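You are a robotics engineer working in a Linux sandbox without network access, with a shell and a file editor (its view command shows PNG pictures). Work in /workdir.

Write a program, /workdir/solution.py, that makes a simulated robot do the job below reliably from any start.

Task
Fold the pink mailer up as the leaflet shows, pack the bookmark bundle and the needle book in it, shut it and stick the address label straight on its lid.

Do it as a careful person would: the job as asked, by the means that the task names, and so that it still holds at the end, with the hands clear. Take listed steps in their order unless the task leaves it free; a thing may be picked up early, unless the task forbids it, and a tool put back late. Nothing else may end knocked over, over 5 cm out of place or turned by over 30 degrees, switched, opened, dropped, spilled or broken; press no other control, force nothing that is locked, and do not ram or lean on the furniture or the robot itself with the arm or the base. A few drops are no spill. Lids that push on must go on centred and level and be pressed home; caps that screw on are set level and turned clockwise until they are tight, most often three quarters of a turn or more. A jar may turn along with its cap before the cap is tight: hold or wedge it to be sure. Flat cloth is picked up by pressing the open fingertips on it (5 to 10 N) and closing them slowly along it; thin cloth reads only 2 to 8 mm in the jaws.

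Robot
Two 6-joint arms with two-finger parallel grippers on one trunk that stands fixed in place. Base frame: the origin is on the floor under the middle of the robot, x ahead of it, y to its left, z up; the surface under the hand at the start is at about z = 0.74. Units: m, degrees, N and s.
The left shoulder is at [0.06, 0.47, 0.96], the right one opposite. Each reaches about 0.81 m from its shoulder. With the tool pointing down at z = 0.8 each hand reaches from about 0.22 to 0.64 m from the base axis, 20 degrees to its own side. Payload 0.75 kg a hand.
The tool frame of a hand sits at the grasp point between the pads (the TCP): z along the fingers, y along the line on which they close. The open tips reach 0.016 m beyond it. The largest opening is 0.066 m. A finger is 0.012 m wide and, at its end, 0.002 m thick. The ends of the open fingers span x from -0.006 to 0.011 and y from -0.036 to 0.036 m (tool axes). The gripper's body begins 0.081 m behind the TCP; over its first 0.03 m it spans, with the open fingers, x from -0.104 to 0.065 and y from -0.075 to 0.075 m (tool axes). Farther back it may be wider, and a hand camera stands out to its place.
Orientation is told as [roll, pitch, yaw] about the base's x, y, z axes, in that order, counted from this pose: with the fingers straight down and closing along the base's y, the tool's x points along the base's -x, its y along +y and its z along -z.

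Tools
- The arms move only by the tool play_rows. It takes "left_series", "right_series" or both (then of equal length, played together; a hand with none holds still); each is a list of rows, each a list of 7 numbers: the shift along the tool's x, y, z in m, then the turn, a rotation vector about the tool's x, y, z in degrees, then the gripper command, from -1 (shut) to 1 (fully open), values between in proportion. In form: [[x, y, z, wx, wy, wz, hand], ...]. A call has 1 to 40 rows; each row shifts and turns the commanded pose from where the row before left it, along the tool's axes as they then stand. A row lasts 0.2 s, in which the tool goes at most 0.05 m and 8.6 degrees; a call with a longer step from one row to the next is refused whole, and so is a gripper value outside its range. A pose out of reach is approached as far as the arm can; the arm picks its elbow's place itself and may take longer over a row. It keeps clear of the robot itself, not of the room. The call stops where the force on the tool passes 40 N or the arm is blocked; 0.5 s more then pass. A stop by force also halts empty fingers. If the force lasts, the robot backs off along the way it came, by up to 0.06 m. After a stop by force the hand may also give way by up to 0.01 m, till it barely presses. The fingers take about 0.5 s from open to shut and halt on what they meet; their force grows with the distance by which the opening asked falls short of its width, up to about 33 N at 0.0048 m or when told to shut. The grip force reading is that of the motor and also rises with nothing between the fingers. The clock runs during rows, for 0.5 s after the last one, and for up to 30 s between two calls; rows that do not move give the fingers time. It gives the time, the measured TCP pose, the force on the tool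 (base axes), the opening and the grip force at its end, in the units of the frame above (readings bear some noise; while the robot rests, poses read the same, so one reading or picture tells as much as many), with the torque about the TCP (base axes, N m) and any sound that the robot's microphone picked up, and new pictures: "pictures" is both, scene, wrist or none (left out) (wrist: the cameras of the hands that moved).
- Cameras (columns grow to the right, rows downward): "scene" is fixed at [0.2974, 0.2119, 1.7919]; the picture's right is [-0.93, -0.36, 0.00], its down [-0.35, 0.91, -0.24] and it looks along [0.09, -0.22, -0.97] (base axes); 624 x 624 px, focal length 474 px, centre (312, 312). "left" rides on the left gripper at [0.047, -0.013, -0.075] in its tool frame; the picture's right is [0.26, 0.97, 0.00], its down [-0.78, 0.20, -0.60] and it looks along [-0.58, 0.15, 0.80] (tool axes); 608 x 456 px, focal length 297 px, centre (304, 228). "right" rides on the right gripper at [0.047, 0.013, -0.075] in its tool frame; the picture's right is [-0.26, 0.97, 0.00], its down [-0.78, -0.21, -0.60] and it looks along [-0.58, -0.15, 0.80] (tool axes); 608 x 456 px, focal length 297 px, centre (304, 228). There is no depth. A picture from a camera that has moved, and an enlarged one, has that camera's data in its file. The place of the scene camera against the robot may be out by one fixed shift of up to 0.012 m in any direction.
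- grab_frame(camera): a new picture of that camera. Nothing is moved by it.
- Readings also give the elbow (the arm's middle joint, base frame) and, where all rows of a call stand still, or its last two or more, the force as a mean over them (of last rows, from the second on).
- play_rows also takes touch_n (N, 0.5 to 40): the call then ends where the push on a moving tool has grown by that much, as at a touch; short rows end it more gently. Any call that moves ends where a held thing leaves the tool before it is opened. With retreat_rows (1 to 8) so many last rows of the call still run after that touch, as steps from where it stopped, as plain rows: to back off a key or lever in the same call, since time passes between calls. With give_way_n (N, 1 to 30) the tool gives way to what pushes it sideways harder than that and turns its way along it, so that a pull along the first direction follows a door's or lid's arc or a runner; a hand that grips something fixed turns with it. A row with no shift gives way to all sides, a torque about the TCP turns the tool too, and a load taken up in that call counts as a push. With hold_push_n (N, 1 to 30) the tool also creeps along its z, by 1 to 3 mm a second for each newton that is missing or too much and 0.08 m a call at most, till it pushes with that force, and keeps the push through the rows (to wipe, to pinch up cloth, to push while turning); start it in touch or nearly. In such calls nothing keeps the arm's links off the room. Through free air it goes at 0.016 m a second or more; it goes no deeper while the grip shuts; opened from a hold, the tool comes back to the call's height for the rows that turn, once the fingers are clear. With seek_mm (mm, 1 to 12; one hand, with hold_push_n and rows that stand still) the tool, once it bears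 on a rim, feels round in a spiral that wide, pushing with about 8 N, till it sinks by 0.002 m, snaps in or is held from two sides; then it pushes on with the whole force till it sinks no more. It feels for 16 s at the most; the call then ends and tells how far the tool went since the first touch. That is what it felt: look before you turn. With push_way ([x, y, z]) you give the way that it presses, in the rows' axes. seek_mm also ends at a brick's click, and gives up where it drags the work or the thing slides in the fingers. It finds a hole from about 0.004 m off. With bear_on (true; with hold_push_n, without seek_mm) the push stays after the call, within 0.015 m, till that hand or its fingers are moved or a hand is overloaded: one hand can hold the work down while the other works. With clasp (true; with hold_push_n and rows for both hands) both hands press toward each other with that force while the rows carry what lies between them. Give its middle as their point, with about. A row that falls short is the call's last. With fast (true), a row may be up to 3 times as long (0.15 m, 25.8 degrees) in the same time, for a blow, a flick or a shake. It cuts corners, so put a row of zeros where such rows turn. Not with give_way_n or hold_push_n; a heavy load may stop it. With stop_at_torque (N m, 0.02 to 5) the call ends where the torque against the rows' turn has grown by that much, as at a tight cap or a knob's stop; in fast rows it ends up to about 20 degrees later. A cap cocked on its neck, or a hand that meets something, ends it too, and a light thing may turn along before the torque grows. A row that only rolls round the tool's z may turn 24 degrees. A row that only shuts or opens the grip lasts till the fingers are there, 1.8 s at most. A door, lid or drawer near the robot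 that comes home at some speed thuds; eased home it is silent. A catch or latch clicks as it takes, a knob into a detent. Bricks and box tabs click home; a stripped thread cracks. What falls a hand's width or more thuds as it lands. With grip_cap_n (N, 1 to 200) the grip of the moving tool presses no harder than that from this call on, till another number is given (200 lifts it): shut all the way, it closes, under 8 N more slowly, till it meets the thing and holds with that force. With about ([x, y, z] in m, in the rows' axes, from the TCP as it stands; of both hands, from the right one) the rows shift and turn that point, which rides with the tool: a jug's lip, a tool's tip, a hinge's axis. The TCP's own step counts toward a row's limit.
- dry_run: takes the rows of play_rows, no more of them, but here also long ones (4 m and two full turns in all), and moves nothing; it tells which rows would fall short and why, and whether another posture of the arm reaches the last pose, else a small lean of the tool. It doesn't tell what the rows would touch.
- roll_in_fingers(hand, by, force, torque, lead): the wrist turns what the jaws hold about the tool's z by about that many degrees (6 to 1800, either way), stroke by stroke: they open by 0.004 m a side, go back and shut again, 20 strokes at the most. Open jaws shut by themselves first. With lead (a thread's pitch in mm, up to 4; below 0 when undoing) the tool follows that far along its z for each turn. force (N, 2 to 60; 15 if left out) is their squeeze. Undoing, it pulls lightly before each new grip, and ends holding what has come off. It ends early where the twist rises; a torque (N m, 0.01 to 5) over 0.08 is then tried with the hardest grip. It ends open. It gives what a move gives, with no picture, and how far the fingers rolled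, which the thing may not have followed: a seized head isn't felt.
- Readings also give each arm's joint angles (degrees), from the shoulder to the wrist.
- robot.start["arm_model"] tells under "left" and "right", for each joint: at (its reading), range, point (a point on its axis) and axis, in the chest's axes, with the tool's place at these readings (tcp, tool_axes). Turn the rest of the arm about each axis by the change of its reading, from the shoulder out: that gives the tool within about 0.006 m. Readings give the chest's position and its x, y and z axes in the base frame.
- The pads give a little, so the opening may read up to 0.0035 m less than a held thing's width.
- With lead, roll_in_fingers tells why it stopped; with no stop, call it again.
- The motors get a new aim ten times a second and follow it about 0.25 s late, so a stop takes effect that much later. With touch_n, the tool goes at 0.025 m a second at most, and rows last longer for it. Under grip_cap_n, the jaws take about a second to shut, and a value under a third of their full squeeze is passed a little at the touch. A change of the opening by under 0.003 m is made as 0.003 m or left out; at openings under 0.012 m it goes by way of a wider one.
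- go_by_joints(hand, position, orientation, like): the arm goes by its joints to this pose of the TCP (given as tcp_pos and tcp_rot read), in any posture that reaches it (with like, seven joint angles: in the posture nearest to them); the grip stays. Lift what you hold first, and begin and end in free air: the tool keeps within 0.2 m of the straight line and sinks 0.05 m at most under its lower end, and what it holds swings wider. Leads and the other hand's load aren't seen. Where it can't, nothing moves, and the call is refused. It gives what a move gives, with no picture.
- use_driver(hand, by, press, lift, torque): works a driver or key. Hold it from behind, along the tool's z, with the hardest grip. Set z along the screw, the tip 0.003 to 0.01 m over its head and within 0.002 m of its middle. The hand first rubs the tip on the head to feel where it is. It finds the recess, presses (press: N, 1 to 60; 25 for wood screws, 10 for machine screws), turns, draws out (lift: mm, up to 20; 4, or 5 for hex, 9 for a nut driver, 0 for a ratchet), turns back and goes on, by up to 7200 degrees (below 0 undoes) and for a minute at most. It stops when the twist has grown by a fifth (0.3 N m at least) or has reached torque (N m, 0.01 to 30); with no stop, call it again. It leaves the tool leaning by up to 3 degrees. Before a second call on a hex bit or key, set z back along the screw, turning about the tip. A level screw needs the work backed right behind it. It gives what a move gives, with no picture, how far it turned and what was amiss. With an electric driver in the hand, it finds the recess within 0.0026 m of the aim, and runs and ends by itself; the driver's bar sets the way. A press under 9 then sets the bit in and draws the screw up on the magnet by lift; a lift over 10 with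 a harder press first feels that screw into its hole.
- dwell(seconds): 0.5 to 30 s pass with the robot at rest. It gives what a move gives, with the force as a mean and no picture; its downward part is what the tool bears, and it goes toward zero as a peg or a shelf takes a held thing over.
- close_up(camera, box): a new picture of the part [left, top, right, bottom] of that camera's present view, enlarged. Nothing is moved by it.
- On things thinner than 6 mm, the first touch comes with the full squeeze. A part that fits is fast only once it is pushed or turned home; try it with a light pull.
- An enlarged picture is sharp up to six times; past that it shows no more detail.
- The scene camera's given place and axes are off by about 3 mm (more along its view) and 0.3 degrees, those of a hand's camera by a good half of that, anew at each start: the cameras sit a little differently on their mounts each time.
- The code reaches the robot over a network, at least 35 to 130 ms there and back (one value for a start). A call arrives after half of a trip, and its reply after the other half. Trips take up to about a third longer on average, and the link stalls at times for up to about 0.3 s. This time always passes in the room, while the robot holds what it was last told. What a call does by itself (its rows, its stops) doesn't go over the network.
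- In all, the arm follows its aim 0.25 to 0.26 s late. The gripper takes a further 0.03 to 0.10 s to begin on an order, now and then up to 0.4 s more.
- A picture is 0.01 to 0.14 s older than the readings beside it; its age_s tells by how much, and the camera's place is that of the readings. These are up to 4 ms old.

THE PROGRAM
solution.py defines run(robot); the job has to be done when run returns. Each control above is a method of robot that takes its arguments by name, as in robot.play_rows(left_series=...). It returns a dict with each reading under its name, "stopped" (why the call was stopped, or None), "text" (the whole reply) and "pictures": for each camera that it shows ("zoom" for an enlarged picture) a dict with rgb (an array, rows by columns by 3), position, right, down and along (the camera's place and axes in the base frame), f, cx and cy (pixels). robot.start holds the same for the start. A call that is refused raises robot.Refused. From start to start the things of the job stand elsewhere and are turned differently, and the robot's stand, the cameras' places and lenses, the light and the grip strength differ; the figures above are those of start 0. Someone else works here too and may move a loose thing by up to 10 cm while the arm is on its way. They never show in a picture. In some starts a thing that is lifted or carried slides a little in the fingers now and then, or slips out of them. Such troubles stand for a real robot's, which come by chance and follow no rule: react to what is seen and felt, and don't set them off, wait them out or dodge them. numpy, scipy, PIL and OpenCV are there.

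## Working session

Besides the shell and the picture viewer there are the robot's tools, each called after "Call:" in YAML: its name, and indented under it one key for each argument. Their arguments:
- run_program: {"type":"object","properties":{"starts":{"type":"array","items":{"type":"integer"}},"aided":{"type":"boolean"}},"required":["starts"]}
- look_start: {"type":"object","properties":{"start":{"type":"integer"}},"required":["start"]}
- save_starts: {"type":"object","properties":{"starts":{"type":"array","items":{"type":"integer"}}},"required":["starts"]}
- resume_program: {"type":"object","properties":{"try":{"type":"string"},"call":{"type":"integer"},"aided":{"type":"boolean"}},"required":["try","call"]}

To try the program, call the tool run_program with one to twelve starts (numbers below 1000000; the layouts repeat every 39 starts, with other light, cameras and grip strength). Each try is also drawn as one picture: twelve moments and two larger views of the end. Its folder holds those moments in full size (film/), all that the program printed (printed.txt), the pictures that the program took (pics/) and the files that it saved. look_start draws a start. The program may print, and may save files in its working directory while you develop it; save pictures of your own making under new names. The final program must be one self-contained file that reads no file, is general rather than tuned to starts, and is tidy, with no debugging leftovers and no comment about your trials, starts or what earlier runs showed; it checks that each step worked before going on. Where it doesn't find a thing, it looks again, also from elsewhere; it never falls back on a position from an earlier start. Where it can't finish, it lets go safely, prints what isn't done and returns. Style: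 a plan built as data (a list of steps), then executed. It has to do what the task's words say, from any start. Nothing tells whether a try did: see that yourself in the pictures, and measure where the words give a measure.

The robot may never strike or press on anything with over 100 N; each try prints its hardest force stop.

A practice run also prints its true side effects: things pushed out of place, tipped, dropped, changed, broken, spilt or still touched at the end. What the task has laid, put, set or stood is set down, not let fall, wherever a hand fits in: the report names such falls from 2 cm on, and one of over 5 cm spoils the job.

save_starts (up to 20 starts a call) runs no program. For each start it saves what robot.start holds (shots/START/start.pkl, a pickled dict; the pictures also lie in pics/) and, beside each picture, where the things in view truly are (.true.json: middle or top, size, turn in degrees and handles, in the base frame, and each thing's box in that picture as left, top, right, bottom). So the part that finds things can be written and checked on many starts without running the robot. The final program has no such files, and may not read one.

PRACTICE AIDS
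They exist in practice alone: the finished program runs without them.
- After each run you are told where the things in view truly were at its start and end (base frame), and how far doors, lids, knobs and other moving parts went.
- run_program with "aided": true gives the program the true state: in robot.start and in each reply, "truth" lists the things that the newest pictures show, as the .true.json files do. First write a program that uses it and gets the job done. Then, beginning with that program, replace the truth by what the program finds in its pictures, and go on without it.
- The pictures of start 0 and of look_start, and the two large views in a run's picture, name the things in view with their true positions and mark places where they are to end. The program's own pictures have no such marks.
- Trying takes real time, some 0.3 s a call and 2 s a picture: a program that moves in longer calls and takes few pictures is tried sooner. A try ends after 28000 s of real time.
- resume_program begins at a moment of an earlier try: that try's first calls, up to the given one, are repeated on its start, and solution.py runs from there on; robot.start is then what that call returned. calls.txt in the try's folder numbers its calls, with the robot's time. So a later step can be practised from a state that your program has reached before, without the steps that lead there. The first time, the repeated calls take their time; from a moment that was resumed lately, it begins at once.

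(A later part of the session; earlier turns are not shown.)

```bash
cd /workdir; cat src/a_geom.py src/b_arms.py
```

```text
"""Folds the pink mailer, packs it, shuts it and sticks the address label on its lid.

Lengths are in mm, angles in degrees, forces in N; a pose is a 4 x 4 matrix. The mailer's frame lies on the table
under the middle of its base, with X to its right and Y toward its lid. The job is the list PLAN at the end.
"""
import re
from collections import namedtuple
import cv2
import numpy as np
from scipy.ndimage import map_coordinates
from scipy.optimize import least_squares
from scipy.spatial import cKDTree
from scipy.spatial.transform import Rotation
## Poses
EX,EY,EZ=np.eye(3)
DOWN=np.diag([-1.,1,-1])
def sind(a): return np.sin(np.radians(a))
def cosd(a): return np.cos(np.radians(a))
def atan2d(y,x): return np.degrees(np.arctan2(y,x))
def wrap(a): return (a+180)%360-180
def unit(v): return np.array(v,float)/np.linalg.norm(v)
def pose(p=(0,0,0),R=None):
    T=np.eye(4); T[:3,3]=p
    if R is not None: T[:3,:3]=R
    return T
def shift(x,y,z): return pose((x,y,z))
def Rx(a): c,n=cosd(a),sind(a); return np.array([[1,0,0,0],[0,c,-n,0],[0,n,c,0],[0,0,0,1.]])
def Ry(a): c,n=cosd(a),sind(a); return np.array([[c,0,n,0],[0,1,0,0],[-n,0,c,0],[0,0,0,1.]])
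def Rz(a): c,n=cosd(a),sind(a); return np.array([[c,-n,0,0],[n,c,0,0],[0,0,1,0],[0,0,0,1.]])
def rotation(vector): return cv2.Rodrigues(np.radians(np.array(vector,float)))[0]
def rotvec(R): return Rotation.from_matrix(R).as_rotvec(degrees=True)
def twist(x): return pose(x[:3],rotation(x[3:6]))
def inv(T): return pose(-T[:3,:3].T@T[:3,3],T[:3,:3].T)
def at(T,points): return np.asarray(points,float)@T[:3,:3].T+T[:3,3]
def yaw_of(T): return atan2d(T[1,0],T[0,0])
def between(A,B,t): return pose(A[:3,3]*(1-t)+B[:3,3]*t,A[:3,:3]@rotation(t*rotvec(A[:3,:3].T@B[:3,:3])))
def apart(A,B):
    """The distance and the angle between two poses."""
    return np.linalg.norm(A[:3,3]-B[:3,3]),np.degrees(np.arccos(np.clip((np.sum(A[:3,:3]*B[:3,:3])-1)/2,-1,1)))
def up(T,d): return shift(0,0,d)@T
def back(T,d): return T@shift(0,0,-d)
def moved(T,frame,*d):
    """T shifted by d along the axes of frame."""
    return pose(frame[:3,:3]@d)@T
def hand(point,along,closing,camera,offset=0):
    """The pose of the fingertips, with the big camera housing toward camera.

    The place that lies offset from their middle along the closing line is at point.
    """
    z=unit(along); y=unit(np.array(closing,float)-z*np.dot(closing,z)); T=pose(point,np.c_[np.cross(y,z),y,z])@shift(0,-offset,0)
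    return T@Rz(180) if T[:3,0]@camera>0 else T
def lean(tilt,azimuth): return np.array([-sind(tilt)*cosd(azimuth),-sind(tilt)*sind(azimuth),-cosd(tilt)])
def outline(polygon,step):
    """Points along a polygon and its direction at each."""
    points,ways=[],[]; polygon=np.array(polygon,float)
    for a,b in zip(polygon,np.roll(polygon,-1,0)):
        n=max(1,int(np.linalg.norm(b-a)/step)); points.append(a+np.outer((np.arange(n)+.5)/n,b-a)); ways.append(np.tile(unit(b-a),(n,1)))
    return np.vstack(points),np.vstack(ways)
## Arm kinematics
HANDS=('left','right')
SIDE={'left':-1,'right':1}
OTHER={'left':'right','right':'left'}
SHOULDER={'left':np.array([60.,470,960]),'right':np.array([60.,-470,960])}
UPPER,ELBOW,FORE,WRIST=300.,59.6,300.,199.8
LIMITS=np.array([[-175,175],[-104,70],[2,178],[-175,175],[-105,126],[-175,175.]])
TIP=shift(2.5,0,16)  # the middle of the fingertips, seen from the TCP
def read_pose(reply,h): return pose(np.array(reply[h+'_tcp_pos'])*1000,Rotation.from_euler('xyz',reply[h+'_tcp_rot'],degrees=True).as_matrix()@DOWN)
def read_joints(reply,h): sg=SIDE[h]; return np.array(reply[h+'_joint angles'])[[0,1,3,4,5,6]]*[sg,1,1,sg,1,sg]
def links(h,q):
    """The frames behind the six joints; the last one is the TCP's."""
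    waist=pose(SHOULDER[h])@Rz(q[0]); upper=waist@Ry(q[1]); elbow=upper@shift(ELBOW,0,UPPER)@Ry(q[2]); fore=elbow@shift(0,0,FORE)@Rz(q[3]); wrist=fore@Ry(q[4])
    return waist,upper,elbow,fore,wrist,wrist@Rz(q[5])@shift(0,0,WRIST)
def fk(h,q): return links(h,q)[5]
def jacobian(h,q,point):
    """The speed of a point of the hand and the axis of turn for each joint."""
    frames=links(h,q); axes=np.array([F[:3,k] for F,k in zip(frames,(2,1,1,2,1,2))])
    return np.cross(axes,point-np.array([F[:3,3] for F in frames])).T,axes.T
def ik(h,T):
    """The two postures that put the TCP at T, with the wrist bent either way; none if it is too far."""
    w=T[:3,3]-WRIST*T[:3,2]-SHOULDER[h]; reach=np.linalg.norm(w); upper=np.hypot(UPPER,ELBOW); kink=atan2d(ELBOW,UPPER)
    if not 50<reach<upper+FORE-.5: return []
    bend=np.degrees(np.arccos((reach**2-upper**2-FORE**2)/(2*upper*FORE)))
    arm=[atan2d(w[1],w[0]),atan2d(np.hypot(w[0],w[1]),w[2])-atan2d(FORE*sind(bend),upper+FORE*cosd(bend))-kink,bend+kink]
    R=(Rz(arm[0])@Ry(arm[1]+arm[2]))[:3,:3].T@T[:3,:3]
    a,b,c=atan2d(R[1,2],R[0,2]),atan2d(np.hypot(R[0,2],R[1,2]),R[2,2]),atan2d(R[2,1],-R[2,0])
    return [np.array([*arm,a,b,c]),np.array([*arm,wrap(a+180),-b,wrap(c+180)])]
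def refine(h,T,q):
    """The posture next to q that puts the TCP at T."""
    for _ in range(3):
        F=fk(h,q); speed,axes=jacobian(h,q,F[:3,3]); J=np.vstack([np.radians(speed),3*axes]); miss=np.r_[T[:3,3]-F[:3,3],3*rotvec(T[:3,:3]@F[:3,:3].T)]
        q=q+np.linalg.solve(J.T@J+.05*np.eye(6),J.T@miss)
    return q
## Driving the soft arms
PLAY=np.array([.13,.60,.35,.12,.12,.10])  # how far friction lets each joint trail its command
STIFFNESS=np.radians([150,530,450,156,74,21.])*1000  # N mm a degree
class Trouble(Exception):
    """A step went otherwise than it should."""
class OutOfReach(Trouble):
    """An arm cannot take a pose."""
# A way is a list of poses and of these. What is left out stays as it is.
To=namedtuple('To','pose width force',defaults=(None,None))
Swing=namedtuple('Swing','posture')
Grip=namedtuple('Grip','width rows',defaults=(3,))
Push=namedtuple('Push','down')
class Arm:
    """One arm. Its posture reads q, is wanted at q_wanted and is commanded to q_told."""
    def __init__(s,h,reply):
        s.h=h; s.offset=np.zeros(6); s.mount=np.eye(4); s.heading=np.zeros(6); s.holds=None; s.carries=None; s.held_width=0; s.told=[]; s.q_expected=None
        s.read(reply); s.width=s.opening; s.resync()
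    def read(s,reply): s.q=refine(s.h,read_pose(reply,s.h),read_joints(reply,s.h)); s.opening=reply[s.h+'_opening']*1000
    def resync(s): s.q_told=s.q.copy(); s.q_wanted=s.q.copy(); s.force=np.zeros(3)
    def tip(s,q=None): return fk(s.h,(s.q if q is None else q)+s.offset)@TIP
    def goal(s): return s.tip(s.q_wanted)
    def lag(s): return (s.goal()-s.tip())[:3,3]
    def lacking(s,way):
        """The push along way that would take the fingertips to where they are wanted."""
        J=way@jacobian(s.h,s.q+s.offset,s.tip()[:3,3])[0]; return way@s.lag()/np.radians(J@(J/STIFFNESS))
    def solve(s,T,near=None,bend=0):
        """The posture for a pose of the fingertips: with the wrist bent that way, or else next to near."""
        found=[q-s.offset for q in ik(s.h,T@inv(TIP))]; found=[q for q in found if np.all(q>LIMITS[:,0]+1.5) and np.all(q<LIMITS[:,1]-1.5)]
        if not found: raise OutOfReach(f'the {s.h} hand cannot reach {T[:3,3].round()}')
        near=s.q_wanted if near is None else near
        return min(found,key=lambda q:-bend*q[4] if bend else np.abs(q-near).sum())
    def swing(s,start,end):
        """Postures from start to end, a row apart. The forearm rolls only while the wrist is bent."""
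        t=np.linspace(0,1,101); fine=start+np.outer(t,end-start)
        share=np.cumsum(np.minimum(np.abs(fine[:,4]),20)**2+1); roll=start[3]+(end[3]-start[3])*(share-share[0])/(share[-1]-share[0])
        fine[:,5]=np.clip(fine[:,5]+fine[:,3]-roll,-173,173); fine[:,3]=roll
        tips=[s.tip(q) for q in fine[::10]]; gaps=np.array([apart(A,B) for A,B in zip(tips,tips[1:])])
        rows=np.r_[0,np.cumsum(np.max([gaps[:,0]/35,gaps[:,1]/6.5,np.abs(np.diff(fine[::10],axis=0)).max(1)/9],0))]+t[::10]*1e-6
        picks=np.interp(np.linspace(0,rows[-1],int(rows[-1])+2)[1:],rows,t[::10])
        return np.array([np.interp(picks,t,joint) for joint in fine.T]).T
    def line(s,q,end,speed,turn):
        """Postures along the straight line from q to the pose end, each with its share of the way."""
        start=s.tip(q); length,angle=apart(start,end); n=np.ceil(max(length/(speed*.2),angle/(turn*.2),1)); t=0
        while t<1-1e-9:
            step=min(1/n,1-t)
            while np.abs((ahead:=s.solve(between(start,end,t+step),q))-q).max()>=9:
                step/=2
                if step<.02/n: raise OutOfReach(f'the {s.h} wrist cannot follow to {end[:3,3].round()}')
            t,q=t+step,ahead
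            yield t,q
    def plan(s,way,speed,turn):
        """The posture, opening and force for each row of a way."""
        states=[(s.q_wanted,s.width,s.force)]
        for part in way:
            q,width,force=states[-1]
            if isinstance(part,Grip): states+=[(q,part.width,force)]*part.rows
            elif isinstance(part,Push): states+=[(q,width,force*(1-t)-t*part.down*EZ) for t in (1/3,2/3,1)]
            elif isinstance(part,Swing): states+=[(x,width,force) for x in s.swing(q,part.posture)]
            else:
                part=part if isinstance(part,To) else To(part)
                wider=0 if part.width is None else part.width-width; end=force if part.force is None else np.array(part.force,float)
                states+=[(x,width+t*wider,force*(1-t)+t*end) for t,x in s.line(q,part.pose,speed,turn)]
        return states[1:]
    def rows(s,states):
        """The rows that lead the soft, sticky joints through these states."""
        rows=[]; s.q_expected=s.q.copy(); s.told=[]
        for q,width,force in states:
            load=jacobian(s.h,q+s.offset,s.tip(q)[:3,3])[0].T@force/STIFFNESS
            change=np.where(np.abs(q-s.q_wanted)>.03,q-s.q_wanted,load) if force.any() else q-s.q_expected
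            moving=np.abs(change)>(.005 if force.any() else .03)
            s.heading=np.where(moving,np.sign(change),s.heading); s.q_expected=np.where(moving,q,s.q_expected)
            told=q+PLAY*s.heading+load; start=fk(s.h,s.q_told); length,angle=apart(start,fk(s.h,told)); excess=max(length/48,angle/8.3)
            if excess>1: told=s.q_told+(told-s.q_told)*.97/excess
            step=inv(start)@fk(s.h,told)
            rows.append(np.r_[step[:3,3]/1000,rotvec(step[:3,:3]),np.clip(width/33-1,-1,1)].tolist())
            s.q_told,s.q_wanted,s.force,s.width=told,q,force,width; s.told.append(told)
        return rows
    def trim(s):
        """Learns from a move through free air how far the robot's command has drifted from q_told."""
        drift=between(np.eye(4),inv(fk(s.h,s.q_expected))@fk(s.h,s.q),.7); s.q_told=refine(s.h,fk(s.h,s.q_told)@drift,s.q_told)
class Rig:
    """The robot and what is known of the things before it."""
    def __init__(s,robot):
        s.robot=robot; s.arm={h:Arm(h,robot.start) for h in HANDS}; s.scene=robot.start['pictures']['scene']; s.scene_pose=camera_pose(s.scene)
        s.mailer=None; s.folds=dict.fromkeys(PANELS,0); s.things={}; s.far_end=575; s.clicked=False
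    def call(s,name,**arguments):
        try: reply=getattr(s.robot,name)(**arguments)
        except s.robot.Refused as reason: raise Trouble(f'the robot refused: {reason}') from None
        if 'left_tcp_pos' in reply:
            for arm in s.arm.values(): arm.read(reply)
        s.clicked|='click' in reply.get('text','')
        return reply
    def play(s,states,free=False,wait=0,**options):
        """Plays rows for one or both hands. Any stop lets both arms go slack, so their pushes are taken up again."""
        n=max(map(len,states.values()))+wait; states={h:x+x[-1:]*(n-len(x)) for h,x in states.items()}; done=breaks=0
        while done<n:
            reply=s.call('play_rows',**{h+'_series':s.arm[h].rows(x[done:done+40]) for h,x in states.items()},**options)
            stop,short=reply['stopped'],re.search(r'out of reach.*?row (\d+)',reply['text'])
            if not stop and not short: done+=40; continue
            breaks+=1
            if breaks>6 or (stop and 'left the tool' not in stop):
                for arm in s.arm.values(): arm.resync()
                raise Trouble('a hand was stopped')
            if stop:
                for arm in s.arm.values(): arm.q_told=arm.q.copy()
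                idle={h+'_series':arm.rows([(arm.q_wanted,arm.width,arm.force)]*2) for h,arm in s.arm.items() if h not in states}
                if idle: s.call('play_rows',**idle)
                done=min(done+int(re.search(r'row (\d+)',stop+' row 1')[1])-1,n-1)
            else:
                for h in states: s.arm[h].q_told=s.arm[h].told[int(short[1])-1]
                done+=int(short[1])
        for h in states:
            arm=s.arm[h]; length,angle=apart(arm.tip(),arm.goal())
            if length>45 or angle>15 or abs(arm.q[3]-arm.q_wanted[3])>100:
                dev('astray',arm.q.round(),arm.q_wanted.round()); arm.resync(); raise Trouble(f'the {h} hand is not where it was sent')
            if free and not arm.force.any(): arm.trim()
    def move(s,h,*way,speed=60,turn=25,**how):
        """Takes one hand along a way. Rows cannot tell which way the wrist is to bend, so it passes straight by its joints."""
        arm=s.arm[h]; states=arm.plan(way,speed,turn)
        while True:
            bends=np.array([q[4] for q,_,_ in states])*np.sign(arm.q_wanted[4]); beyond=np.flatnonzero(bends<-7)
            if not len(beyond): return s.play({h:states},**how)
            before=np.flatnonzero(bends[:beyond[0]]>7); states,first=states[beyond[0]:],states[:before.max(initial=-1)+1]
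            if first: s.play({h:first},free=True)
            s.go_by_joints(h,states[0][0])
    def go_by_joints(s,h,q):
        arm=s.arm[h]; T=fk(h,q); sg=SIDE[h]; turn=Rotation.from_matrix(T[:3,:3]@DOWN).as_euler('xyz',degrees=True)
        reply=s.call('go_by_joints',hand=h,position=(T[:3,3]/1000).tolist(),orientation=turn.tolist(),like=np.insert(q*[sg,1,1,sg,1,sg],2,0).tolist()); arm.resync()
        dev('by joints',(arm.q-q).round(1))
        if reply['stopped']: raise Trouble(f'the {h} arm was stopped')
        arm.q_told,arm.q_wanted=q,q
    def settle(s,h):
        """Brings a free hand to rest where it is wanted."""
        arm=s.arm[h]
        for _ in range(4):
            s.move(h,Grip(arm.width,2),free=True); length,angle=apart(arm.tip(),arm.goal())
            if length<3 and angle<1: return
        dev('unsettled',h,round(length),round(angle,1))
        if length>10: raise Trouble(f'something is in the way of the {h} hand')
```

```bash
cd /workdir; cat src/c_mailer.py src/d_room.py
```

```text
## The mailer
TABLE=740
THICK=2.8
LETTER={'left':'L ','right':'R '}
def mirrored(half): return half+[(-x,y) for x,y in half[::-1]]
def make_panels():
    """For each panel: its parent, a point on its crease, the way from there into it, and its outline when flat."""
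    ear=[(87.4,54.5),(130.5,54.5),(134.6,58.8),(134.6,92.3),(109.5,106.7),(87.4,108.2)]
    panels={'base':(None,None,None,mirrored([(90.8,-51.5),(90.8,51.5)])),
     'front':('base',(0,-51.5),(0,-1),mirrored([(.01,-99.3),(5.5,-100.8),(9.5,-104.8),(11,-110.3),(88,-110.3),(88,-51.5)])),
     'back':('base',(0,51.5),(0,1),mirrored([(88,51.5),(88,110.5)])),
     'lid':('back',(0,110.5),(0,1),mirrored([(80,110.5),(80,209.9)])),
     'tuck':('lid',(0,209.9),(0,1),mirrored([(74.8,209.9),(74.8,241),(73,248.8),(68.2,255.8),(61.2,260.3),(53,262)]))}
    for h in HANDS:
        side,sg=LETTER[h],SIDE[h]
        flaps=[('front ear','front',87.4,[(x,-y) for x,y in ear[::-1]]),('back ear','back',87.4,ear),
         ('outer','base',90.8,[(90.8,-53),(149.8,-53),(149.8,53),(90.8,53)]),('top',side+'outer',149.8,[(149.8,-48.7),(156.6,-48.7),(156.6,48.7),(149.8,48.7)]),
         ('inner',side+'top',156.6,[(156.6,-48.4),(213.3,-45.6),(213.3,-10),(216.2,-8),(216.2,8),(213.3,10),(213.3,45.6),(156.6,48.4)]),
         ('wing','lid',79.5,[(79.5,112),(86.5,113.7),(94.7,117),(102.7,122.2),(112.7,131.6),(120.6,141.6),(129.1,155),(129.1,185.5),(79.5,203)])]
        for name,parent,crease,polygon in flaps: panels[side+name]=(parent,(sg*crease,0),(sg,0),[(sg*x,y) for x,y in polygon][::sg])
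    return panels
PANELS=make_panels()
def folded(name,folds):
    """Takes points of the flat panel to where they are with these crease angles."""
    parent,point,way,_=PANELS[name]
    if parent is None: return np.eye(4)
    crease=shift(*point,THICK/2)
    return folded(parent,folds)@crease@pose(R=rotation(folds.get(name,0)*np.array([way[1],-way[0],0])))@inv(crease)
def fill(polygon,step=8):
    low,high=np.min(polygon,0),np.max(polygon,0); grid=np.mgrid[low[0]:high[0]:step,low[1]:high[1]:step].reshape(2,-1).T
    inside=[p for p in grid if cv2.pointPolygonTest(np.array(polygon,'f4'),tuple(p.tolist()),False)>=0]; points=np.vstack([*inside,outline(polygon,step)[0]])
    return np.c_[points,np.full(len(points),THICK/2)]
CARD={name:fill(panel[3]) for name,panel in PANELS.items()}
def card_points(folds): return np.vstack([at(folded(name,folds),points) for name,points in CARD.items()])
def on_table(x,y,yaw): return shift(x,y,TABLE)@Rz(yaw)
def spring_back(angle):
    """Where a crease comes to rest after it was bent this far."""
    return .55*(angle-8)
## Room for the hands
def shell(x,y,z,step=14):
    """Points on the faces of a box."""
    axes=[np.linspace(a,b,int((b-a)/step)+2) for a,b in(x,y,z)]; points=np.array(np.meshgrid(*axes)).reshape(3,-1).T
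    return points[np.any([np.isin(points[:,i],axes[i][[0,-1]]) for i in range(3)],0)]
def finger_points():
    points=[]
    for depth in(0,10,22,36,53,70,85):
        across=np.linspace(np.interp(depth,[0,75],[-5.8,-32]),np.interp(depth,[0,55,70],[5.8,16,26]),2+depth//30)
        points+=[(x,y,-depth) for x in across for y in(0,np.interp(depth,[0,53,70],[2.2,24,26]))]
    return np.array(points)
FINGER=finger_points()
BODY=np.vstack([shell((-32,20),(-77,77),(-117,-88)),shell((20,62),(-30,30),(-108,-83)),shell((-122,-60),(-27,27),(-155,-110)),shell((-30,26),(-28,28),(-235,-117),20)])
FOREARM=shell((-25,25),(-25,25),(-300,10),25)
PLATFORM=(shift(-130,0,825),np.array([300,700,40]))  # what the arms stand on: middle and half sizes
def fingers(width): one=FINGER+[0,max(width,0)/2,0]; return np.vstack([one,one*[1,-1,1]])
def arm_points(h,q,width):
    frames=links(h,q); return np.vstack([at(frames[5]@TIP,np.vstack([fingers(width),BODY])),at(frames[3],FOREARM)])
def box_room(box,points):
    d=np.abs(at(inv(box[0]),points))-box[1]; return (np.linalg.norm(np.maximum(d,0),axis=1)+np.minimum(d.max(1),0)).min()
def leaflet_room(rig,points):
    """The leaflet leans away from the far end of the work area."""
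    return ((points-[rig.far_end,0,TABLE])@[-sind(60),0,cosd(60)]).min()
def ease(rig,h,poses,avoid=None,touch=None,width=66):
    """Rates how much room and reach a hand has along these poses, and tells which way its wrist must bend.

    avoid holds further points to keep away from; touch names a thing that the fingers may meet.
    """
    poses=[x.pose if isinstance(x,To) else x for x in poses]
    path=[between(A,B,t) for A,B in zip(poses,poses[1:]) for t in(0,.25,.5,.75)]+poses[-1:]; postures=[ik(h,T@inv(TIP)) for T in path]
    if not all(postures): return -99,0
    q=np.array(postures)-rig.arm[h].offset
    spare=np.min([np.minimum(q-LIMITS[:,0],LIMITS[:,1]-q).min(2),np.abs(q[...,4])-10,(q[...,2]-25)/2],0).min(0)
    spare[np.abs(np.diff(q,axis=0,prepend=q[:1])).max((0,2))>90]=-50
    body,tips=[np.vstack([at(T,points) for T in path[::2]]) for points in(BODY,fingers(width))]
    room=[box_room(PLATFORM,body),2*(body[:,2].min()-TABLE),leaflet_room(rig,body)+25]+[box_room(box,body) for box in rig.things.values()]+[3*box_room(box,tips) for name,box in rig.things.items() if name!=touch]
    if avoid is not None: room.append(avoid.query(np.vstack([body,tips]),distance_upper_bound=60)[0].min()-8)
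    way=np.argmax(np.minimum(spare,12)+4*(np.array([1,-1])*rig.arm[h].q_wanted[4]>0))
    return min(2*spare.max(),*room),(1,-1)[way]
def first_good(options,rate,enough=16):
    """The rating and the first option that rates well enough, or else the best one."""
    best=(-np.inf,None)
    for option in options:
        rating=rate(option)
        if rating>=enough: return enough,option
        if rating>best[0]: best=rating,option
    return best
def place_for(rig,work):
    """A rating and a place for the mailer with room for work: pairs of a hand and poses in the mailer's frame."""
    card=card_points(rig.folds); best=[-np.inf]
    grid=[(x,y,yaw) for x in(370,355,385,340,305,290) for y in range(-100,221,10) for yaw in(-90,-100,-80,-110)]
    grid.sort(key=lambda p:2*abs(p[0]-370)+abs(p[1]-rig.mailer[1,3])+5*abs(p[2]+90))
    def rate(M,rating):
        for h,poses in work:
            if rating<=best[0]: break
            rating=min(rating,ease(rig,h,[M@T for T in poses])[0])
        best[0]=max(best[0],rating)
        return rating
    def card_room(M): return 3*min(leaflet_room(rig,at(M,card)),*[box_room(box,at(M,card)) for box in rig.things.values()])
    here=rate(rig.mailer,99)
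    if here>=10: return 21,rig.mailer
    rating,place=first_good((on_table(*p) for p in grid),lambda M:rate(M,card_room(M)),20)
    return (rating,place) if rating>here+3 else (here,rig.mailer)
def handier(rig,work):
    """The hand for which work(hand) finds the better place."""
    return max(HANDS,key=lambda h:place_for(rig,work(h))[0])
def room_test(rig,h):
    """A function that tells how far a posture of this arm keeps from everything."""
    other=rig.arm[OTHER[h]]; arm=cKDTree(arm_points(other.h,other.q_wanted+other.offset,other.opening))
    card=cKDTree(at(rig.mailer,card_points(rig.folds)) if rig.mailer is not None else np.zeros((1,3)))
    def room(q,width):
        points=arm_points(h,q+rig.arm[h].offset,width)
        return min(card.query(points,distance_upper_bound=40)[0].min(),arm.query(points,distance_upper_bound=60)[0].min()-15,points[:,2].min()-TABLE,leaflet_room(rig,points),
                   box_room(PLATFORM,points[:-len(FOREARM)]),*[box_room(box,points) for box in rig.things.values()])
    return room
def travel(rig,h,T,bend=0,width=None,then=()):
    """Takes a free hand to T by the shortest of some routes that keeps clear of everything."""
    arm=rig.arm[h]; room=room_test(rig,h); outward=-SIDE[h]; width=arm.width if width is None else width; widest=max(width,arm.width)
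    start,end=arm.q_wanted,arm.solve(T,bend=bend)
    def exits(q):
        yield []
        here=arm.tip(q)
        for way_out in(up(here,60),back(here,60),shift(0,60*outward,70)@here,shift(-50,40*outward,80)@here,up(back(here,70),80),shift(-30,130*outward,130)@here):
            try: near=arm.solve(way_out,q)
            except OutOfReach: continue
            if np.abs(near-q).max()<60: yield [near]
    def aside(q): return np.r_[-8*outward,-5,100,q[3:]]
    pairs=[(a,b) for a in exits(start) for b in exits(end)]
    routes=[[*a,*b,end] for a,b in pairs]+[[*a,aside((a or [start])[0]),aside((b or [end])[0]),*b,end] for a,b in pairs]
    routes.sort(key=lambda route:np.abs(np.diff([start,*route],axis=0)*[2,2,2,1,1,.5]).max(1).sum()+10*len(route))
    ends=[(arm.tip(q)[:3,3],room(q,widest)-3) for q in(start,end)]; legs={}
    def needed(q): return min(25,*[there+.2*np.linalg.norm(arm.tip(q)[:3,3]-place) for place,there in ends])
    def margin(route):
        for a,b in zip([start,*route],route):
            key=a.tobytes()+b.tobytes()
            if key not in legs: legs[key]=min(room(q,widest)-needed(q) for q in arm.swing(a,b))
            yield legs[key]
    spare,route=first_good(routes,lambda route:min(margin(route)),0)
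    dev('tight way',h,round(spare),when=spare<0)
    rig.move(h,Grip(width,1),*map(Swing,route),*then,speed=100,free=True)
```

```bash
cd /workdir; cat src/e_vision.py; cat dev/truth.py
```

```text
## Pictures
def camera_pose(picture):
    axes=np.c_[picture['right'],picture['down'],picture['along']]; return pose(np.array(picture['position'])*1000,Rotation.from_matrix(axes).as_matrix())
def shrunk(mask,size): return cv2.erode(mask.astype('u1'),np.ones((size,size),'u1'))>0
def colour_masks(rgb):
    """Tells the colours of the job apart, after taking out the cast that the green mat shows."""
    rgb=cv2.GaussianBlur(rgb.astype('f4'),(0,0),.8); red,green,blue=np.log(rgb+12).transpose(2,0,1); light=rgb.max(2); rosy=red+blue-2*green; warm=red-blue
    mat=(rosy<-np.interp(light,[35,60,110],[.55,.3,.2]))&(green-red>.09)
    if mat.mean()>.02: warm-=np.clip(np.median(warm[mat])+.12,-.12,.12)
    pink=(rosy>np.interp(light,[40,110,160,250],[.4,.2,.12,.06]))&(warm>.2*rosy-.05); tan=(warm>.17)&(rosy<.03)&(light>95)
    white=(light>np.clip(1.25*np.median(light[mat]) if mat.any() else 0,150,225))&(np.abs(rosy)<.14)&(np.abs(warm)<.13)
    return {'rosy':rosy,'pink':pink,'green':mat,'pale':(light>130)&~pink&~mat,'white':white,'tan':tan,'purple':(rosy>.35)&(warm<0)&(light>50),'dark':(light<140)&~mat&~pink,'not green':~mat,
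            'bright':(tan|mat|pink)&(light>95)}
class View:
    """A picture, the pose of its camera with the doubt about it in mm and degrees, and the borders of all that is pink."""
    def __init__(s,picture,T,doubt):
        s.T=T; s.doubt=np.repeat(doubt,3); s.f=picture['f']; s.centre=np.array([picture['cx'],picture['cy']])-.5; s.masks=colour_masks(picture['rgb']); pink=s.masks['pink']
        s.masks['mat']=shrunk(s.masks['green'],5); s.masks['solid']=shrunk(pink,3)|shrunk(s.masks['green'],3)|shrunk(s.masks['pale'],7)
        borders=cv2.findContours(pink.astype('u1'),cv2.RETR_LIST,cv2.CHAIN_APPROX_NONE)[0]; pixels=np.vstack([np.zeros((1,2),int)]+[x[::3,0] for x in borders if len(x)>90])
        down,right=np.gradient(cv2.GaussianBlur(pink.astype('f4'),(0,0),1.8)); normals=-np.stack([right,down],2)[pixels[:,1],pixels[:,0]]; sharp=np.linalg.norm(normals,axis=1)
        normals/=sharp[:,None]+1e-9; beyond=pixels[:,None]+normals[:,None]*np.arange(2,32)[:,None]; solid=s.has('solid',beyond); first=solid.argmax(1)
        contrast=s.has('rosy',pixels-4*normals)-s.has('rosy',beyond[:,:4]).min(1); good=solid.any(1)&(sharp>.09)&s.has('pink',pixels-4*normals)&(contrast>.1)
        s.pixels,s.normals,s.gaps=(pixels+.8*normals)[good],normals[good],first[good]  # gaps: how wide the cut edge looks
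        s.on_mat=s.has('green',beyond[np.arange(len(first)),first])[good]
    def project(s,points,T=None):
        """The pixels of these points, and how many mm a pixel spans at each; that is 0 behind the camera."""
        local=at(inv(s.T if T is None else T),points); span=np.where(local[...,2]>15,local[...,2]/s.f,0)
        return local[...,:2]/np.maximum(span,1e-4)[...,None]+np.where(span>0,0,1e6)[...,None]+s.centre,span
    def has(s,colour,pixels):
        mask=s.masks[colour]; column,row=np.moveaxis(np.clip(pixels+.5,-1,1e4).astype(int),-1,0); inside=(pixels.min(-1)>=0)&(column<mask.shape[1])&(row<mask.shape[0])
        return mask[row*inside,column*inside]*inside
    def shows(s,colour,points): return s.has(colour,s.project(points)[0])
    def project_edges(s,points,ways,outward,T=None):
        """The pixels of points on edges, the spans of these pixels, and the normals that point out of the card."""
        pixels,span=s.project(points,T); normals=(s.project(points+.1*ways,T)[0]-pixels)[...,::-1]*[1,-1]
        normals*=np.sign((normals*(s.project(points+.1*outward,T)[0]-pixels)).sum(-1,keepdims=True))/(np.linalg.norm(normals,axis=-1,keepdims=True)+1e-9)
        return pixels,span,normals
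def hand_view(arm,picture):
    mounted=inv(fk(arm.h,arm.q))@camera_pose(picture); return View(picture,fk(arm.h,arm.q+arm.offset)@mounted@arm.mount,(1,.3))
def scene_view(rig,picture): return View(picture,rig.scene_pose,(.5,.03))
def take_views(rig,points=None,hands=HANDS):
    """New pictures from the hands and from the scene camera, which is zoomed in on the points."""
    if points is None: picture=rig.call('grab_frame',camera='scene')['pictures']['scene']
    else:
        local=at(inv(rig.scene_pose),points); pixels=local[:,:2]/local[:,2:]*rig.scene['f']+[rig.scene['cx'],rig.scene['cy']]; size=np.array(rig.scene['rgb'].shape[1::-1])
        box=np.r_[np.clip(pixels.min(0)-25,0,size-110),np.clip(pixels.max(0)+25,110,size)]; picture=rig.call('close_up',camera='scene',box=box.astype(int).tolist())['pictures']['zoom']
    return [scene_view(rig,picture)]+[hand_view(rig.arm[h],rig.call('grab_frame',camera=h)['pictures'][h]) for h in hands]
## Seeing the mailer
NAMED=list(PANELS)
def lineage(name): return [] if name is None else [*lineage(PANELS[name][0]),name]
CARRIES=np.array([[a in lineage(b) for b in NAMED] for a in NAMED])  # which panels turn with each crease
def panel_edges():
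    """Points along all edges, the way along and the way out at each, its panel, and whether it lies on a crease."""
    parts=[]
    for number,(name,(_,hinge,way,polygon)) in enumerate(PANELS.items()):
        points,ways=outline(polygon,2.5); outward=ways[:,::-1]*[1,-1]*np.sign(cv2.contourArea(np.array(polygon,'f4'),True))
        def on_crease(hinge,way): return (np.abs((points-hinge)@way)<1.5)&(np.abs(ways@way)<.1)
        own=~np.any([on_crease(*panel[1:3]) for panel in PANELS.values() if panel[0]==name]+[np.zeros(len(points),bool)],0); zero=np.zeros(len(points))
        parts.append(np.c_[points,zero+THICK/2,ways,zero,outward,zero,zero+number,on_crease(hinge,way) if way else zero][own])
    parts=np.vstack(parts); return parts[:,:3],parts[:,3:6],parts[:,6:9],parts[:,9].astype(int),parts[:,10]>0
EDGE,EDGE_WAY,EDGE_OUT,EDGE_PANEL,ON_CREASE=panel_edges()
PARENT=np.array([NAMED.index(panel[0] or 'base') for panel in PANELS.values()])
def panel_map():
    chart=np.full((600,600),255,'u1')
    for number,panel in enumerate(PANELS.values()): cv2.fillPoly(chart,[np.round(np.array(panel[3])+300).astype('i4')],number)
    return chart
PANEL_MAP=panel_map()
def panel_frames(M,folds): return np.array([M@folded(name,folds) for name in NAMED])
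def visible_edges(frames,eye):
    """The edges that an eye sees: which ones they are, their points, ways along and ways out."""
    R,origin=frames[:,:3,:3],frames[:,:3,3]; eyes=np.einsum('pji,pj->pi',R,eye-origin)-THICK/2*EZ; facing=np.sign(eyes[:,2])
    face=EDGE+np.outer(facing[EDGE_PANEL]*~ON_CREASE,THICK/2*EZ); points,ways,outward=[np.einsum('nij,nj->ni',R[EDGE_PANEL],x) for x in(face,EDGE_WAY,EDGE_OUT)]; points+=origin[EDGE_PANEL]
    rays=(points-eye)@R; share=-eyes[:,2:]/np.where(np.abs(rays[...,2])>1e-6,rays[...,2],1e-6); column,row=np.moveaxis(np.clip(eyes[:,None,:2]+share[...,None]*rays[...,:2]+300.5,0,599).astype(int),-1,0)
    panels=np.arange(len(frames))[:,None]; hidden=(PANEL_MAP[row,column]==panels)&(panels!=EDGE_PANEL)&(share>0)&((1-share)*np.linalg.norm(points-eye,axis=1)>2.5)
    seen=np.flatnonzero(~hidden.any(0)&(~ON_CREASE|(facing!=facing[PARENT])[EDGE_PANEL]))
    return seen,points[seen],ways[seen],outward[seen]
Match=namedtuple('Match','miss near length panel slope')
def match(view,T,frames,reach):
    """Pairs the pink borders of a view with the edges of the model.

    For each border point: how far it misses its edge, whether it is near enough to count, the length of border that it
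    stands for, its panel, and how the miss grows with a shift and a turn of that panel.
    """
    seen,points,ways,outward=visible_edges(frames,T[:3,3]); pixels,span,normals=view.project_edges(points,ways,outward,T); weight=2*reach/max(np.median(span),.15)+6
    distance,pair=cKDTree(np.c_[pixels,weight*normals]).query(np.c_[view.pixels,weight*view.normals]); span,normals,points=span[pair],normals[pair],points[pair]
    miss=((pixels[pair]-view.pixels)*normals).sum(1)*span+THICK/2*ON_CREASE[seen[pair]]
    near=(span>0)&(distance*span<2*reach+3*span+2)&((normals*view.normals).sum(1)>.7)&(view.gaps*span<THICK+4*span+.5)
    slope=np.c_[normals,-((pixels[pair]-view.centre)*normals).sum(1)/view.f]@T[:3,:3].T
    return Match(miss,near,np.minimum(3*span,3),EDGE_PANEL[seen[pair]],np.c_[slope,np.radians(np.cross(points,slope))])
def turn_about(point,axis): return np.r_[np.radians(np.cross(point,axis)),axis]
def disturbed(T,x): return pose(T[:3,3]+x[:3],rotation(x[3:])@T[:3,:3])
Fit=namedtuple('Fit','mailer folds cameras covariance explained stray')
def fit_mailer(views,M,folds,doubt,start=12,pivot=0):
    """Moves and folds the model till its edges lie on the borders in the views.

    doubt is that of x, y, yaw and each crease. A mailer that is held by a wall may also tip about that wall's x, the pivot.
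    """
    doubt=np.r_[2 if pivot else .05,doubt,*[view.doubt for view in views]]; x=np.zeros(len(doubt)); n=len(NAMED)+3
    for reach in[*np.geomspace(start,1,int(3*np.log(start))+2),1,1]:
        mailer=shift(*x[1:3],0)@M@Rz(x[3])@shift(pivot,0,0)@Ry(x[0])@shift(-pivot,0,0); angles={**folds,**{name:folds[name]+turn for name,turn in zip(NAMED[1:],x[4:])}}; frames=panel_frames(mailer,angles)
        cameras=[disturbed(view.T,change) for view,change in zip(views,x[n:].reshape(-1,6))]; matches=[match(view,T,frames,reach) for view,T in zip(views,cameras)]
        motions=[turn_about(at(mailer,pivot*EX),mailer[:3,1]),np.r_[EX,0,0,0],np.r_[EY,0,0,0],turn_about(mailer[:3,3],EZ)]
        motions+=[turn_about(at(F,(*hinge,THICK/2)),F[:3,:2]@[way[1],-way[0]]) for F,(_,hinge,way,_) in zip(frames[1:],list(PANELS.values())[1:])]
        weight=np.diag(doubt**-2.); pull=weight@x
        for i,(m,T) in enumerate(zip(matches,cameras)):
            J=np.zeros((len(m.miss),len(x))); J[:,:n]=m.slope@np.transpose(motions)*CARRIES[[0,0,0,*range(len(NAMED))]][:,m.panel].T
            J[:,n+6*i:n+6*i+6]=-m.slope@np.transpose([np.r_[axis,0,0,0] for axis in np.eye(3)]+[turn_about(T[:3,3],axis) for axis in np.eye(3)])
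            w=m.near*m.length/12/max(reach/2,.7)**2/(1+(m.miss/reach/1.5)**2)**2; weight+=J.T@(w[:,None]*J); pull+=J.T@(w*m.miss)
        x-=np.linalg.solve(weight,pull)
    explained=stray=0
    for view,m in zip(views,matches):
        fits=m.near&(np.abs(m.miss)<2); explained+=m.length@fits; stray+=m.length@(view.on_mat&(view.gaps<4)&~fits)
    return Fit(mailer,angles,cameras,np.linalg.inv(weight),explained,stray)
def search_crease(views,M,folds,name,trust):
    """The angle at which the card beyond a crease best meets the borders that the rest leaves over, and avoids the bare mat."""
    number=NAMED.index(name); frames=panel_frames(M,folds); carried=CARRIES[number]; angles=np.arange(-75 if 'ear' in name or name=='lid' else -4,166,3.)
    turns=np.array([M@folded(name,{**folds,name:angle})@inv(frames[number]) for angle in angles]); edges=np.flatnonzero(carried[EDGE_PANEL]&~ON_CREASE)[::2]
    points,ways,outward=[np.einsum('aij,njk,nk->ani',turns[:,:3,:3],frames[EDGE_PANEL[edges],:3,:3],x[edges],optimize=True) for x in(EDGE,EDGE_WAY,EDGE_OUT)]
    points+=np.array([at(T,frames[EDGE_PANEL[edges],:3,3]) for T in turns]); card=np.vstack([at(F,CARD[n][::3]) for F,n,moves in zip(frames,NAMED,carried) if moves]); card=np.array([at(T,card) for T in turns])
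    score=-trust*np.minimum(np.abs(angles-folds[name])/30,1)-(card[...,2]<TABLE-3).sum(1)
    for view in views:
        m=match(view,view.T,frames,2); free=~(m.near&(np.abs(m.miss)<2.5)&~carried[m.panel]); pixels,span,normals=view.project_edges(points,ways,outward)
        distance,pair=cKDTree(np.vstack([view.pixels[free],(-1e3,-1e3)])).query(pixels,distance_upper_bound=40); partner=np.vstack([view.normals[free],np.zeros((2,2))])[pair]
        score+=(np.clip(1.3-np.minimum(distance,99)*span/4,0,1)*((partner*normals).sum(-1)>.9)).sum(1)-view.shows('mat',card).sum(1)
    return angles[np.argmax(score)]
def grid_around(T,*steps):
    """Poses on a grid of shifts and turns about T; steps gives the extent and the pitch for x, y and yaw."""
    x,y,yaw=np.array(np.meshgrid(*[np.arange(-(extent//pitch),extent//pitch+1)*pitch for extent,pitch in steps])).reshape(3,-1)
    grid=np.tile(np.eye(4),(len(x),1,1)); grid[:,0,0]=grid[:,1,1]=cosd(yaw); grid[:,1,0]=sind(yaw); grid[:,0,1]=-sind(yaw); grid[:,0,3]=x; grid[:,1,3]=y
    return T@grid
def placed(poses,points): return points@poses[:,:3,:3].transpose(0,2,1)+poses[:,None,:3,3]
def search_mailer(views,M,folds,extent,turn):
    """The pose near M at which the card covers most pink and least mat."""
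    card=card_points(folds)[::12]
    for steps in([(extent,16)]*2+[(turn,8)],[(16,5)]*2+[(8,2.5)]):
        poses=grid_around(M,*steps); points=placed(poses,card); score=0
        for view in views: pixels=view.project(points)[0]; score+=view.has('pink',pixels).sum(1)-2*view.has('mat',pixels).sum(1)
        M=poses[np.argmax(score)]
    return M
def worth(fit): return fit.explained-fit.stray
def loose_creases(folds):
    """The creases that no locked side holds fast."""
    return [name for name in NAMED[1:] if 'wing' in name or name[:2] not in LETTER.values() or folds[name[:2]+'inner']<75 or folds[name[:2]+'outer']<80]
def see_mailer(views,M,folds,names,slack,pivot=0):
    """The fit next to what is expected; if that leaves borders over, the best one of wider searches."""
    def fitted(M,folds,names,start): return fit_mailer(views,M,folds,[8*slack,8*slack,4*slack]+[15 if name in names else 5 if name in loose_creases(folds) else 1.5 for name in NAMED[1:]],start,pivot)
    def refolded(fit,names,trust):
        for name in names:
            angle=search_crease(views,fit.mailer,fit.folds,name,trust)
            if abs(angle-fit.folds[name])>4 and worth(other:=fitted(fit.mailer,{**fit.folds,name:angle},names,6))>worth(fit)+2*trust: fit=other
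        return fit
    fit=refolded(fitted(M,folds,names,6+4*slack),names,4)
    if not is_clean(fit): fit=max(fit,refolded(fitted(search_mailer(views,M,folds,130,40),folds,names,12),names,4),key=worth)
    if not is_clean(fit): fit=refolded(fit,loose_creases(folds),12)
    return fit
def is_clean(fit): return fit.stray<.12*fit.explained
Item=namedtuple('Item','size floor')
ITEMS={'bookmark bundle':Item((132,46,16),3),'needle book':Item((76,52,16),19)}
def project(picture,T,points):
    d=(points-T[:3,3])@T[:3,:3]; return d[...,:2]/np.maximum(d[...,2:],1)*picture['f']+[picture['cx']-.5,picture['cy']-.5]
# ---------------------------------------------------------------- dev: truth in place of vision
HALF=[(0,-99.3),(5.5,-100.8),(9.5,-104.8),(11,-110.3),(88,-110.3),(88,-108.2),(109.5,-106.7),(134.6,-92.3),(134.6,-58.8),(130.5,-54.5),(130.5,-53),(150.3,-53),(150.3,-48.7),(213.3,-45.6),(213.3,-10),(216.2,-8),(216.2,8),(213.3,10),(213.3,45.6),(150.3,48.7),(150.3,53),(130.5,53),(130.5,54.5),(134.6,58.8),(134.6,92.3),(109.5,106.7),(88,108.2),(88,110.8),(86.5,113.7),(94.7,117),(102.7,122.2),(112.7,131.6),(120.6,141.6),(129.1,155),(129.1,185.5),(80,203),(80,210),(74.8,210),(74.8,241),(73,248.8),(68.2,255.8),(61.2,260.3),(53,262)]
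OUT_=np.array(mirrored(HALF)[:-1]); SLOT_=np.array([(82,-10.7),(82,10.7),(86.3,10.7),(86.3,-10.7)])
def edge_points_(rgb):
    im=cv2.GaussianBlur(rgb.astype('f4'),(0,0),1.0); F=im[...,0]-im[...,1]; S=im.sum(2)+30; H=F/S
    gx=cv2.Sobel(F,cv2.CV_32F,1,0)/8; gy=cv2.Sobel(F,cv2.CV_32F,0,1)/8; g=np.hypot(gx,gy)
    v,u=np.nonzero(g>6); n=-np.c_[gx[v,u],gy[v,u]]/g[v,u][:,None]; p=np.c_[u,v].astype(float)
    get=lambda I,q: map_coordinates(I,[q[:,1],q[:,0]],order=1,mode='nearest')
    a,b,c=get(g,p-n),g[v,u],get(g,p+n); k=(b>=a)&(b>c)
    p=p+n*(0.5*(a-c)/np.minimum(a-2*b+c,-1e-6))[:,None]
    k&=(get(H,p-3*n)>0.04)&(get(H,p+3.5*n)<-0.04)&(get(S,p-3*n)>250)
    return p[k],n[k]
def fit_flat_(c,T0,M):
    p,n=edge_points_(c['rgb'])
    P,D=map(np.vstack,zip(*[outline(x,1) for x in (OUT_,SLOT_,(SLOT_*[-1,1])[::-1])]))
    P=at(M,np.c_[P,0*P[:,0]+2.6]); D=np.c_[D,0*D[:,0]]@M[:3,:3].T
    x=np.zeros(6); mk=lambda x:T0@twist(x)
    for s in [25,25,20,15,10,8,6,4,3,2,1.5,1,1,.7,.7,.7]:
        T=mk(x); u=project(c,T,P); t=project(c,T,P+.1*D)-u; t/=np.linalg.norm(t,axis=1)[:,None]+1e-12; N=np.c_[-t[:,1],t[:,0]]
        W=3*s+4
        d,j=cKDTree(np.c_[u,N*W]).query(np.c_[p,n*W])
        res=lambda x:((project(c,mk(x),P[j])-p)*N[j]).sum(1)
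        r=res(x); w=1/(1+(r/s)**2)**2*(d<4*s+3)
        J=np.stack([(res(x+1e-3*e)-r)/1e-3 for e in np.eye(6)],1)
        pr=np.diag(1/np.array([10]*3+[4]*3)**2)*(5*s)**2
        x=x-np.linalg.solve(J.T@(w[:,None]*J)+pr,J.T@(w*r)+pr@x)
    return mk(x),w.mean(),np.linalg.inv(J.T@(w[:,None]*J)+1e-6*np.eye(6))
def pictures_(rig,points,cams=('scene','left','right')):
    o={}
    if FAKE: return o
    for cam in cams:
        if cam=='scene' and points is not None:
            u=project(rig.scene,rig.scene_pose,points); box=np.clip(np.r_[u.min(0)-25,u.max(0)+25],0,624).astype(int).tolist()
            o[cam]=rig.call('close_up',camera=cam,box=box)['pictures']['zoom']
        else: o[cam]=rig.call('grab_frame',camera=cam)['pictures'][cam]
    return o
def survey(rig):
    M=rig.mailer=true_mailer(rig.truth); stand_clear(rig); record(rig,'start',pictures_(rig,None)); views=[]
    for (X,Y,Z,tilt,yaw,pit) in [(130,20,120,10,0,0),(110,-30,110,35,10,25),(120,60,130,25,70,10),(140,0,100,20,-35,20)]:
        rig.play({h:rig.arm[h].plan([Swing(rig.arm[h].solve(pose(at(on_table(np.clip(M[0,3],320,380),M[1,3],-90),(-sg*X,Y,Z)),(Rx(-sg*tilt)@Ry(pit)@Rz(-sg*yaw))[:3,:3]@DOWN),bend=1))],60,25) for h,sg in zip(HANDS,(1,-1))},wait=3,free=True)
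        pics=pictures_(rig,None,HANDS); record(rig,'cal',pics)
        for h,c in pics.items():
            T,w,cov=fit_flat_(c,camera_pose(c),M)
            if w>.4: views.append((h,rig.arm[h].q.copy(),inv(fk(h,rig.arm[h].q))@camera_pose(c),T,cov))
            else: dev('bad view',h,w)
    def err(x,v):
        h,q,C,T,cov=v; y=x[:12] if h=='left' else x[12:24]
        D=inv(fk(h,q+y[:6])@C@twist(y[6:]))@M@shift(x[24],x[25],0)@Rz(x[26])@inv(M)@T
        return np.r_[D[:3,3],rotvec(D[:3,:3])]
    if not FAKE:
        W=[np.linalg.cholesky(np.linalg.inv(v[4]+np.diag([.5]*3+[.09]*3)**2)).T for v in views]
        sig=np.r_[np.tile([.4,.4,.5,1,1,4,1.5,1.5,1.5,.17,.17,.17],2),.5,.5,.35]
        x=least_squares(lambda x:np.r_[np.concatenate([w@err(x,v) for w,v in zip(W,views)]),x/sig],np.zeros(27),x_scale=sig).x
        for h,y in zip(HANDS,(x[:12],x[12:24])): rig.arm[h].offset=y[:6]; rig.arm[h].mount=twist(y[6:]); dev(h,y.round(1))
        rig.mailer=M@shift(x[24],x[25],0)@Rz(x[26])
    stand_clear(rig); record(rig,'things',pictures_(rig,at(rig.mailer,card_points({})))); t=rig.truth
    L=true_pose(t['address label']); L[2,3]=TABLE; rig.things['feeder']=(L@shift(0,36,38),np.array([60,71,38]))
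    if 'white order tray' in t: T=true_pose(t['white order tray'])
    else: a,b=[true_pose(t[n])[:3,3] for n in ITEMS]; T=shift(*(a+b)/2)@Rz(atan2d(*(a-b)[1::-1])+90)
    T[2,3]=TABLE; rig.things['tray']=(T@shift(0,0,10),np.array([85,115,11]))
    rig.far_end=max(575,at(rig.mailer,card_points({}))[:,0].max()+10)
def is_surveyed(rig): return True
def look(rig,*names,slack=1):
    if FAKE: return
    pics=pictures_(rig,at(rig.mailer,card_points(rig.folds))); record(rig,'look',pics,names=names,slack=slack); t=rig.fresh; f=true_folds(t)
    M=true_mailer(t) if 'pink mailer' in t else rig.mailer; d,a=apart(M,rig.mailer)
    dev('look',diff(rig.mailer,M),*[f'{ab(n)}={f.get(n,999):.0f}/{rig.folds[n]:.0f}' for n in NAMES if n in names or abs(f.get(n,rig.folds[n])-rig.folds[n])>8])
    rig.mailer=M; rig.folds.update({n:f[n] for n in names if n in f})
    if d>15*slack or a>8*slack: raise Trouble('the mailer has moved')
def true_thing(rig,name,near,kind):
    record(rig,kind,pictures_(rig,near),name=name); x=rig.truth[name]; return true_pose(x)
def around(T,r): return at(T,np.array([[-r,-r,0],[-r,r,0],[r,-r,0],[r,r,0]]))
def find_item(rig,name): return true_thing(rig,name,around(rig.things['tray'][0],130),'item')
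def check_item(rig,name,item):
    T=true_thing(rig,name,around(item,90),'hover'); return min((T,T@Rz(180)),key=lambda T:apart(T,item)[1])
def grip_now(rig,h):
    a=rig.arm[h]
    if not FAKE: T=true_thing(rig,a.carries.name,around(a.tip(),90),'carry'); D=inv(T)@a.tip()@inv(a.carries.grip); dev('in hand',D[:3,3].round(1),round(yaw_of(D)))
    return a.carries.grip
def is_packed(rig,name):
    if FAKE: return True
    T=inv(rig.mailer)@true_thing(rig,name,around(rig.mailer,130),'packed'); dev('packed',T[:3,3].round(),round(yaw_of(T))); return abs(T[0,3])<50 and abs(T[1,3])<40 and T[2,3]<40
def find_label(rig): return up(true_thing(rig,'address label',around(rig.things['feeder'][0],110),'label'),.3)
def check_label(rig,label): return up(true_thing(rig,'address label',around(label,70),'labelhover'),.3)
def label_is_held(rig):
    if FAKE: return True
    T=true_thing(rig,'address label',around(rig.arm['right'].tip(),120),'labelheld'); ok=T[2,3]>840
    if not ok: rig.arm['right'].carries=None
    return ok
def label_grip_now(rig):
    a=rig.arm['right']
    if not FAKE: T=true_thing(rig,'address label',around(a.tip(),120),'labelcarry'); dev('label in hand',at(inv(a.tip()@inv(a.carries.grip)),T[:3,3]).round(1))
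    return a.carries.grip
def label_is_on(rig):
    if FAKE: return True
    look(rig); T=inv(rig.mailer@LABEL_SPOT)@true_thing(rig,'address label',around(rig.mailer,130),'labelon'); x=rig.truth['address label']; dev('label on',T[:3,3].round(),round(yaw_of(T)),x.get('tilt'),x.get('foot_top_z'))
    return np.linalg.norm(T[:3,3])<15
```

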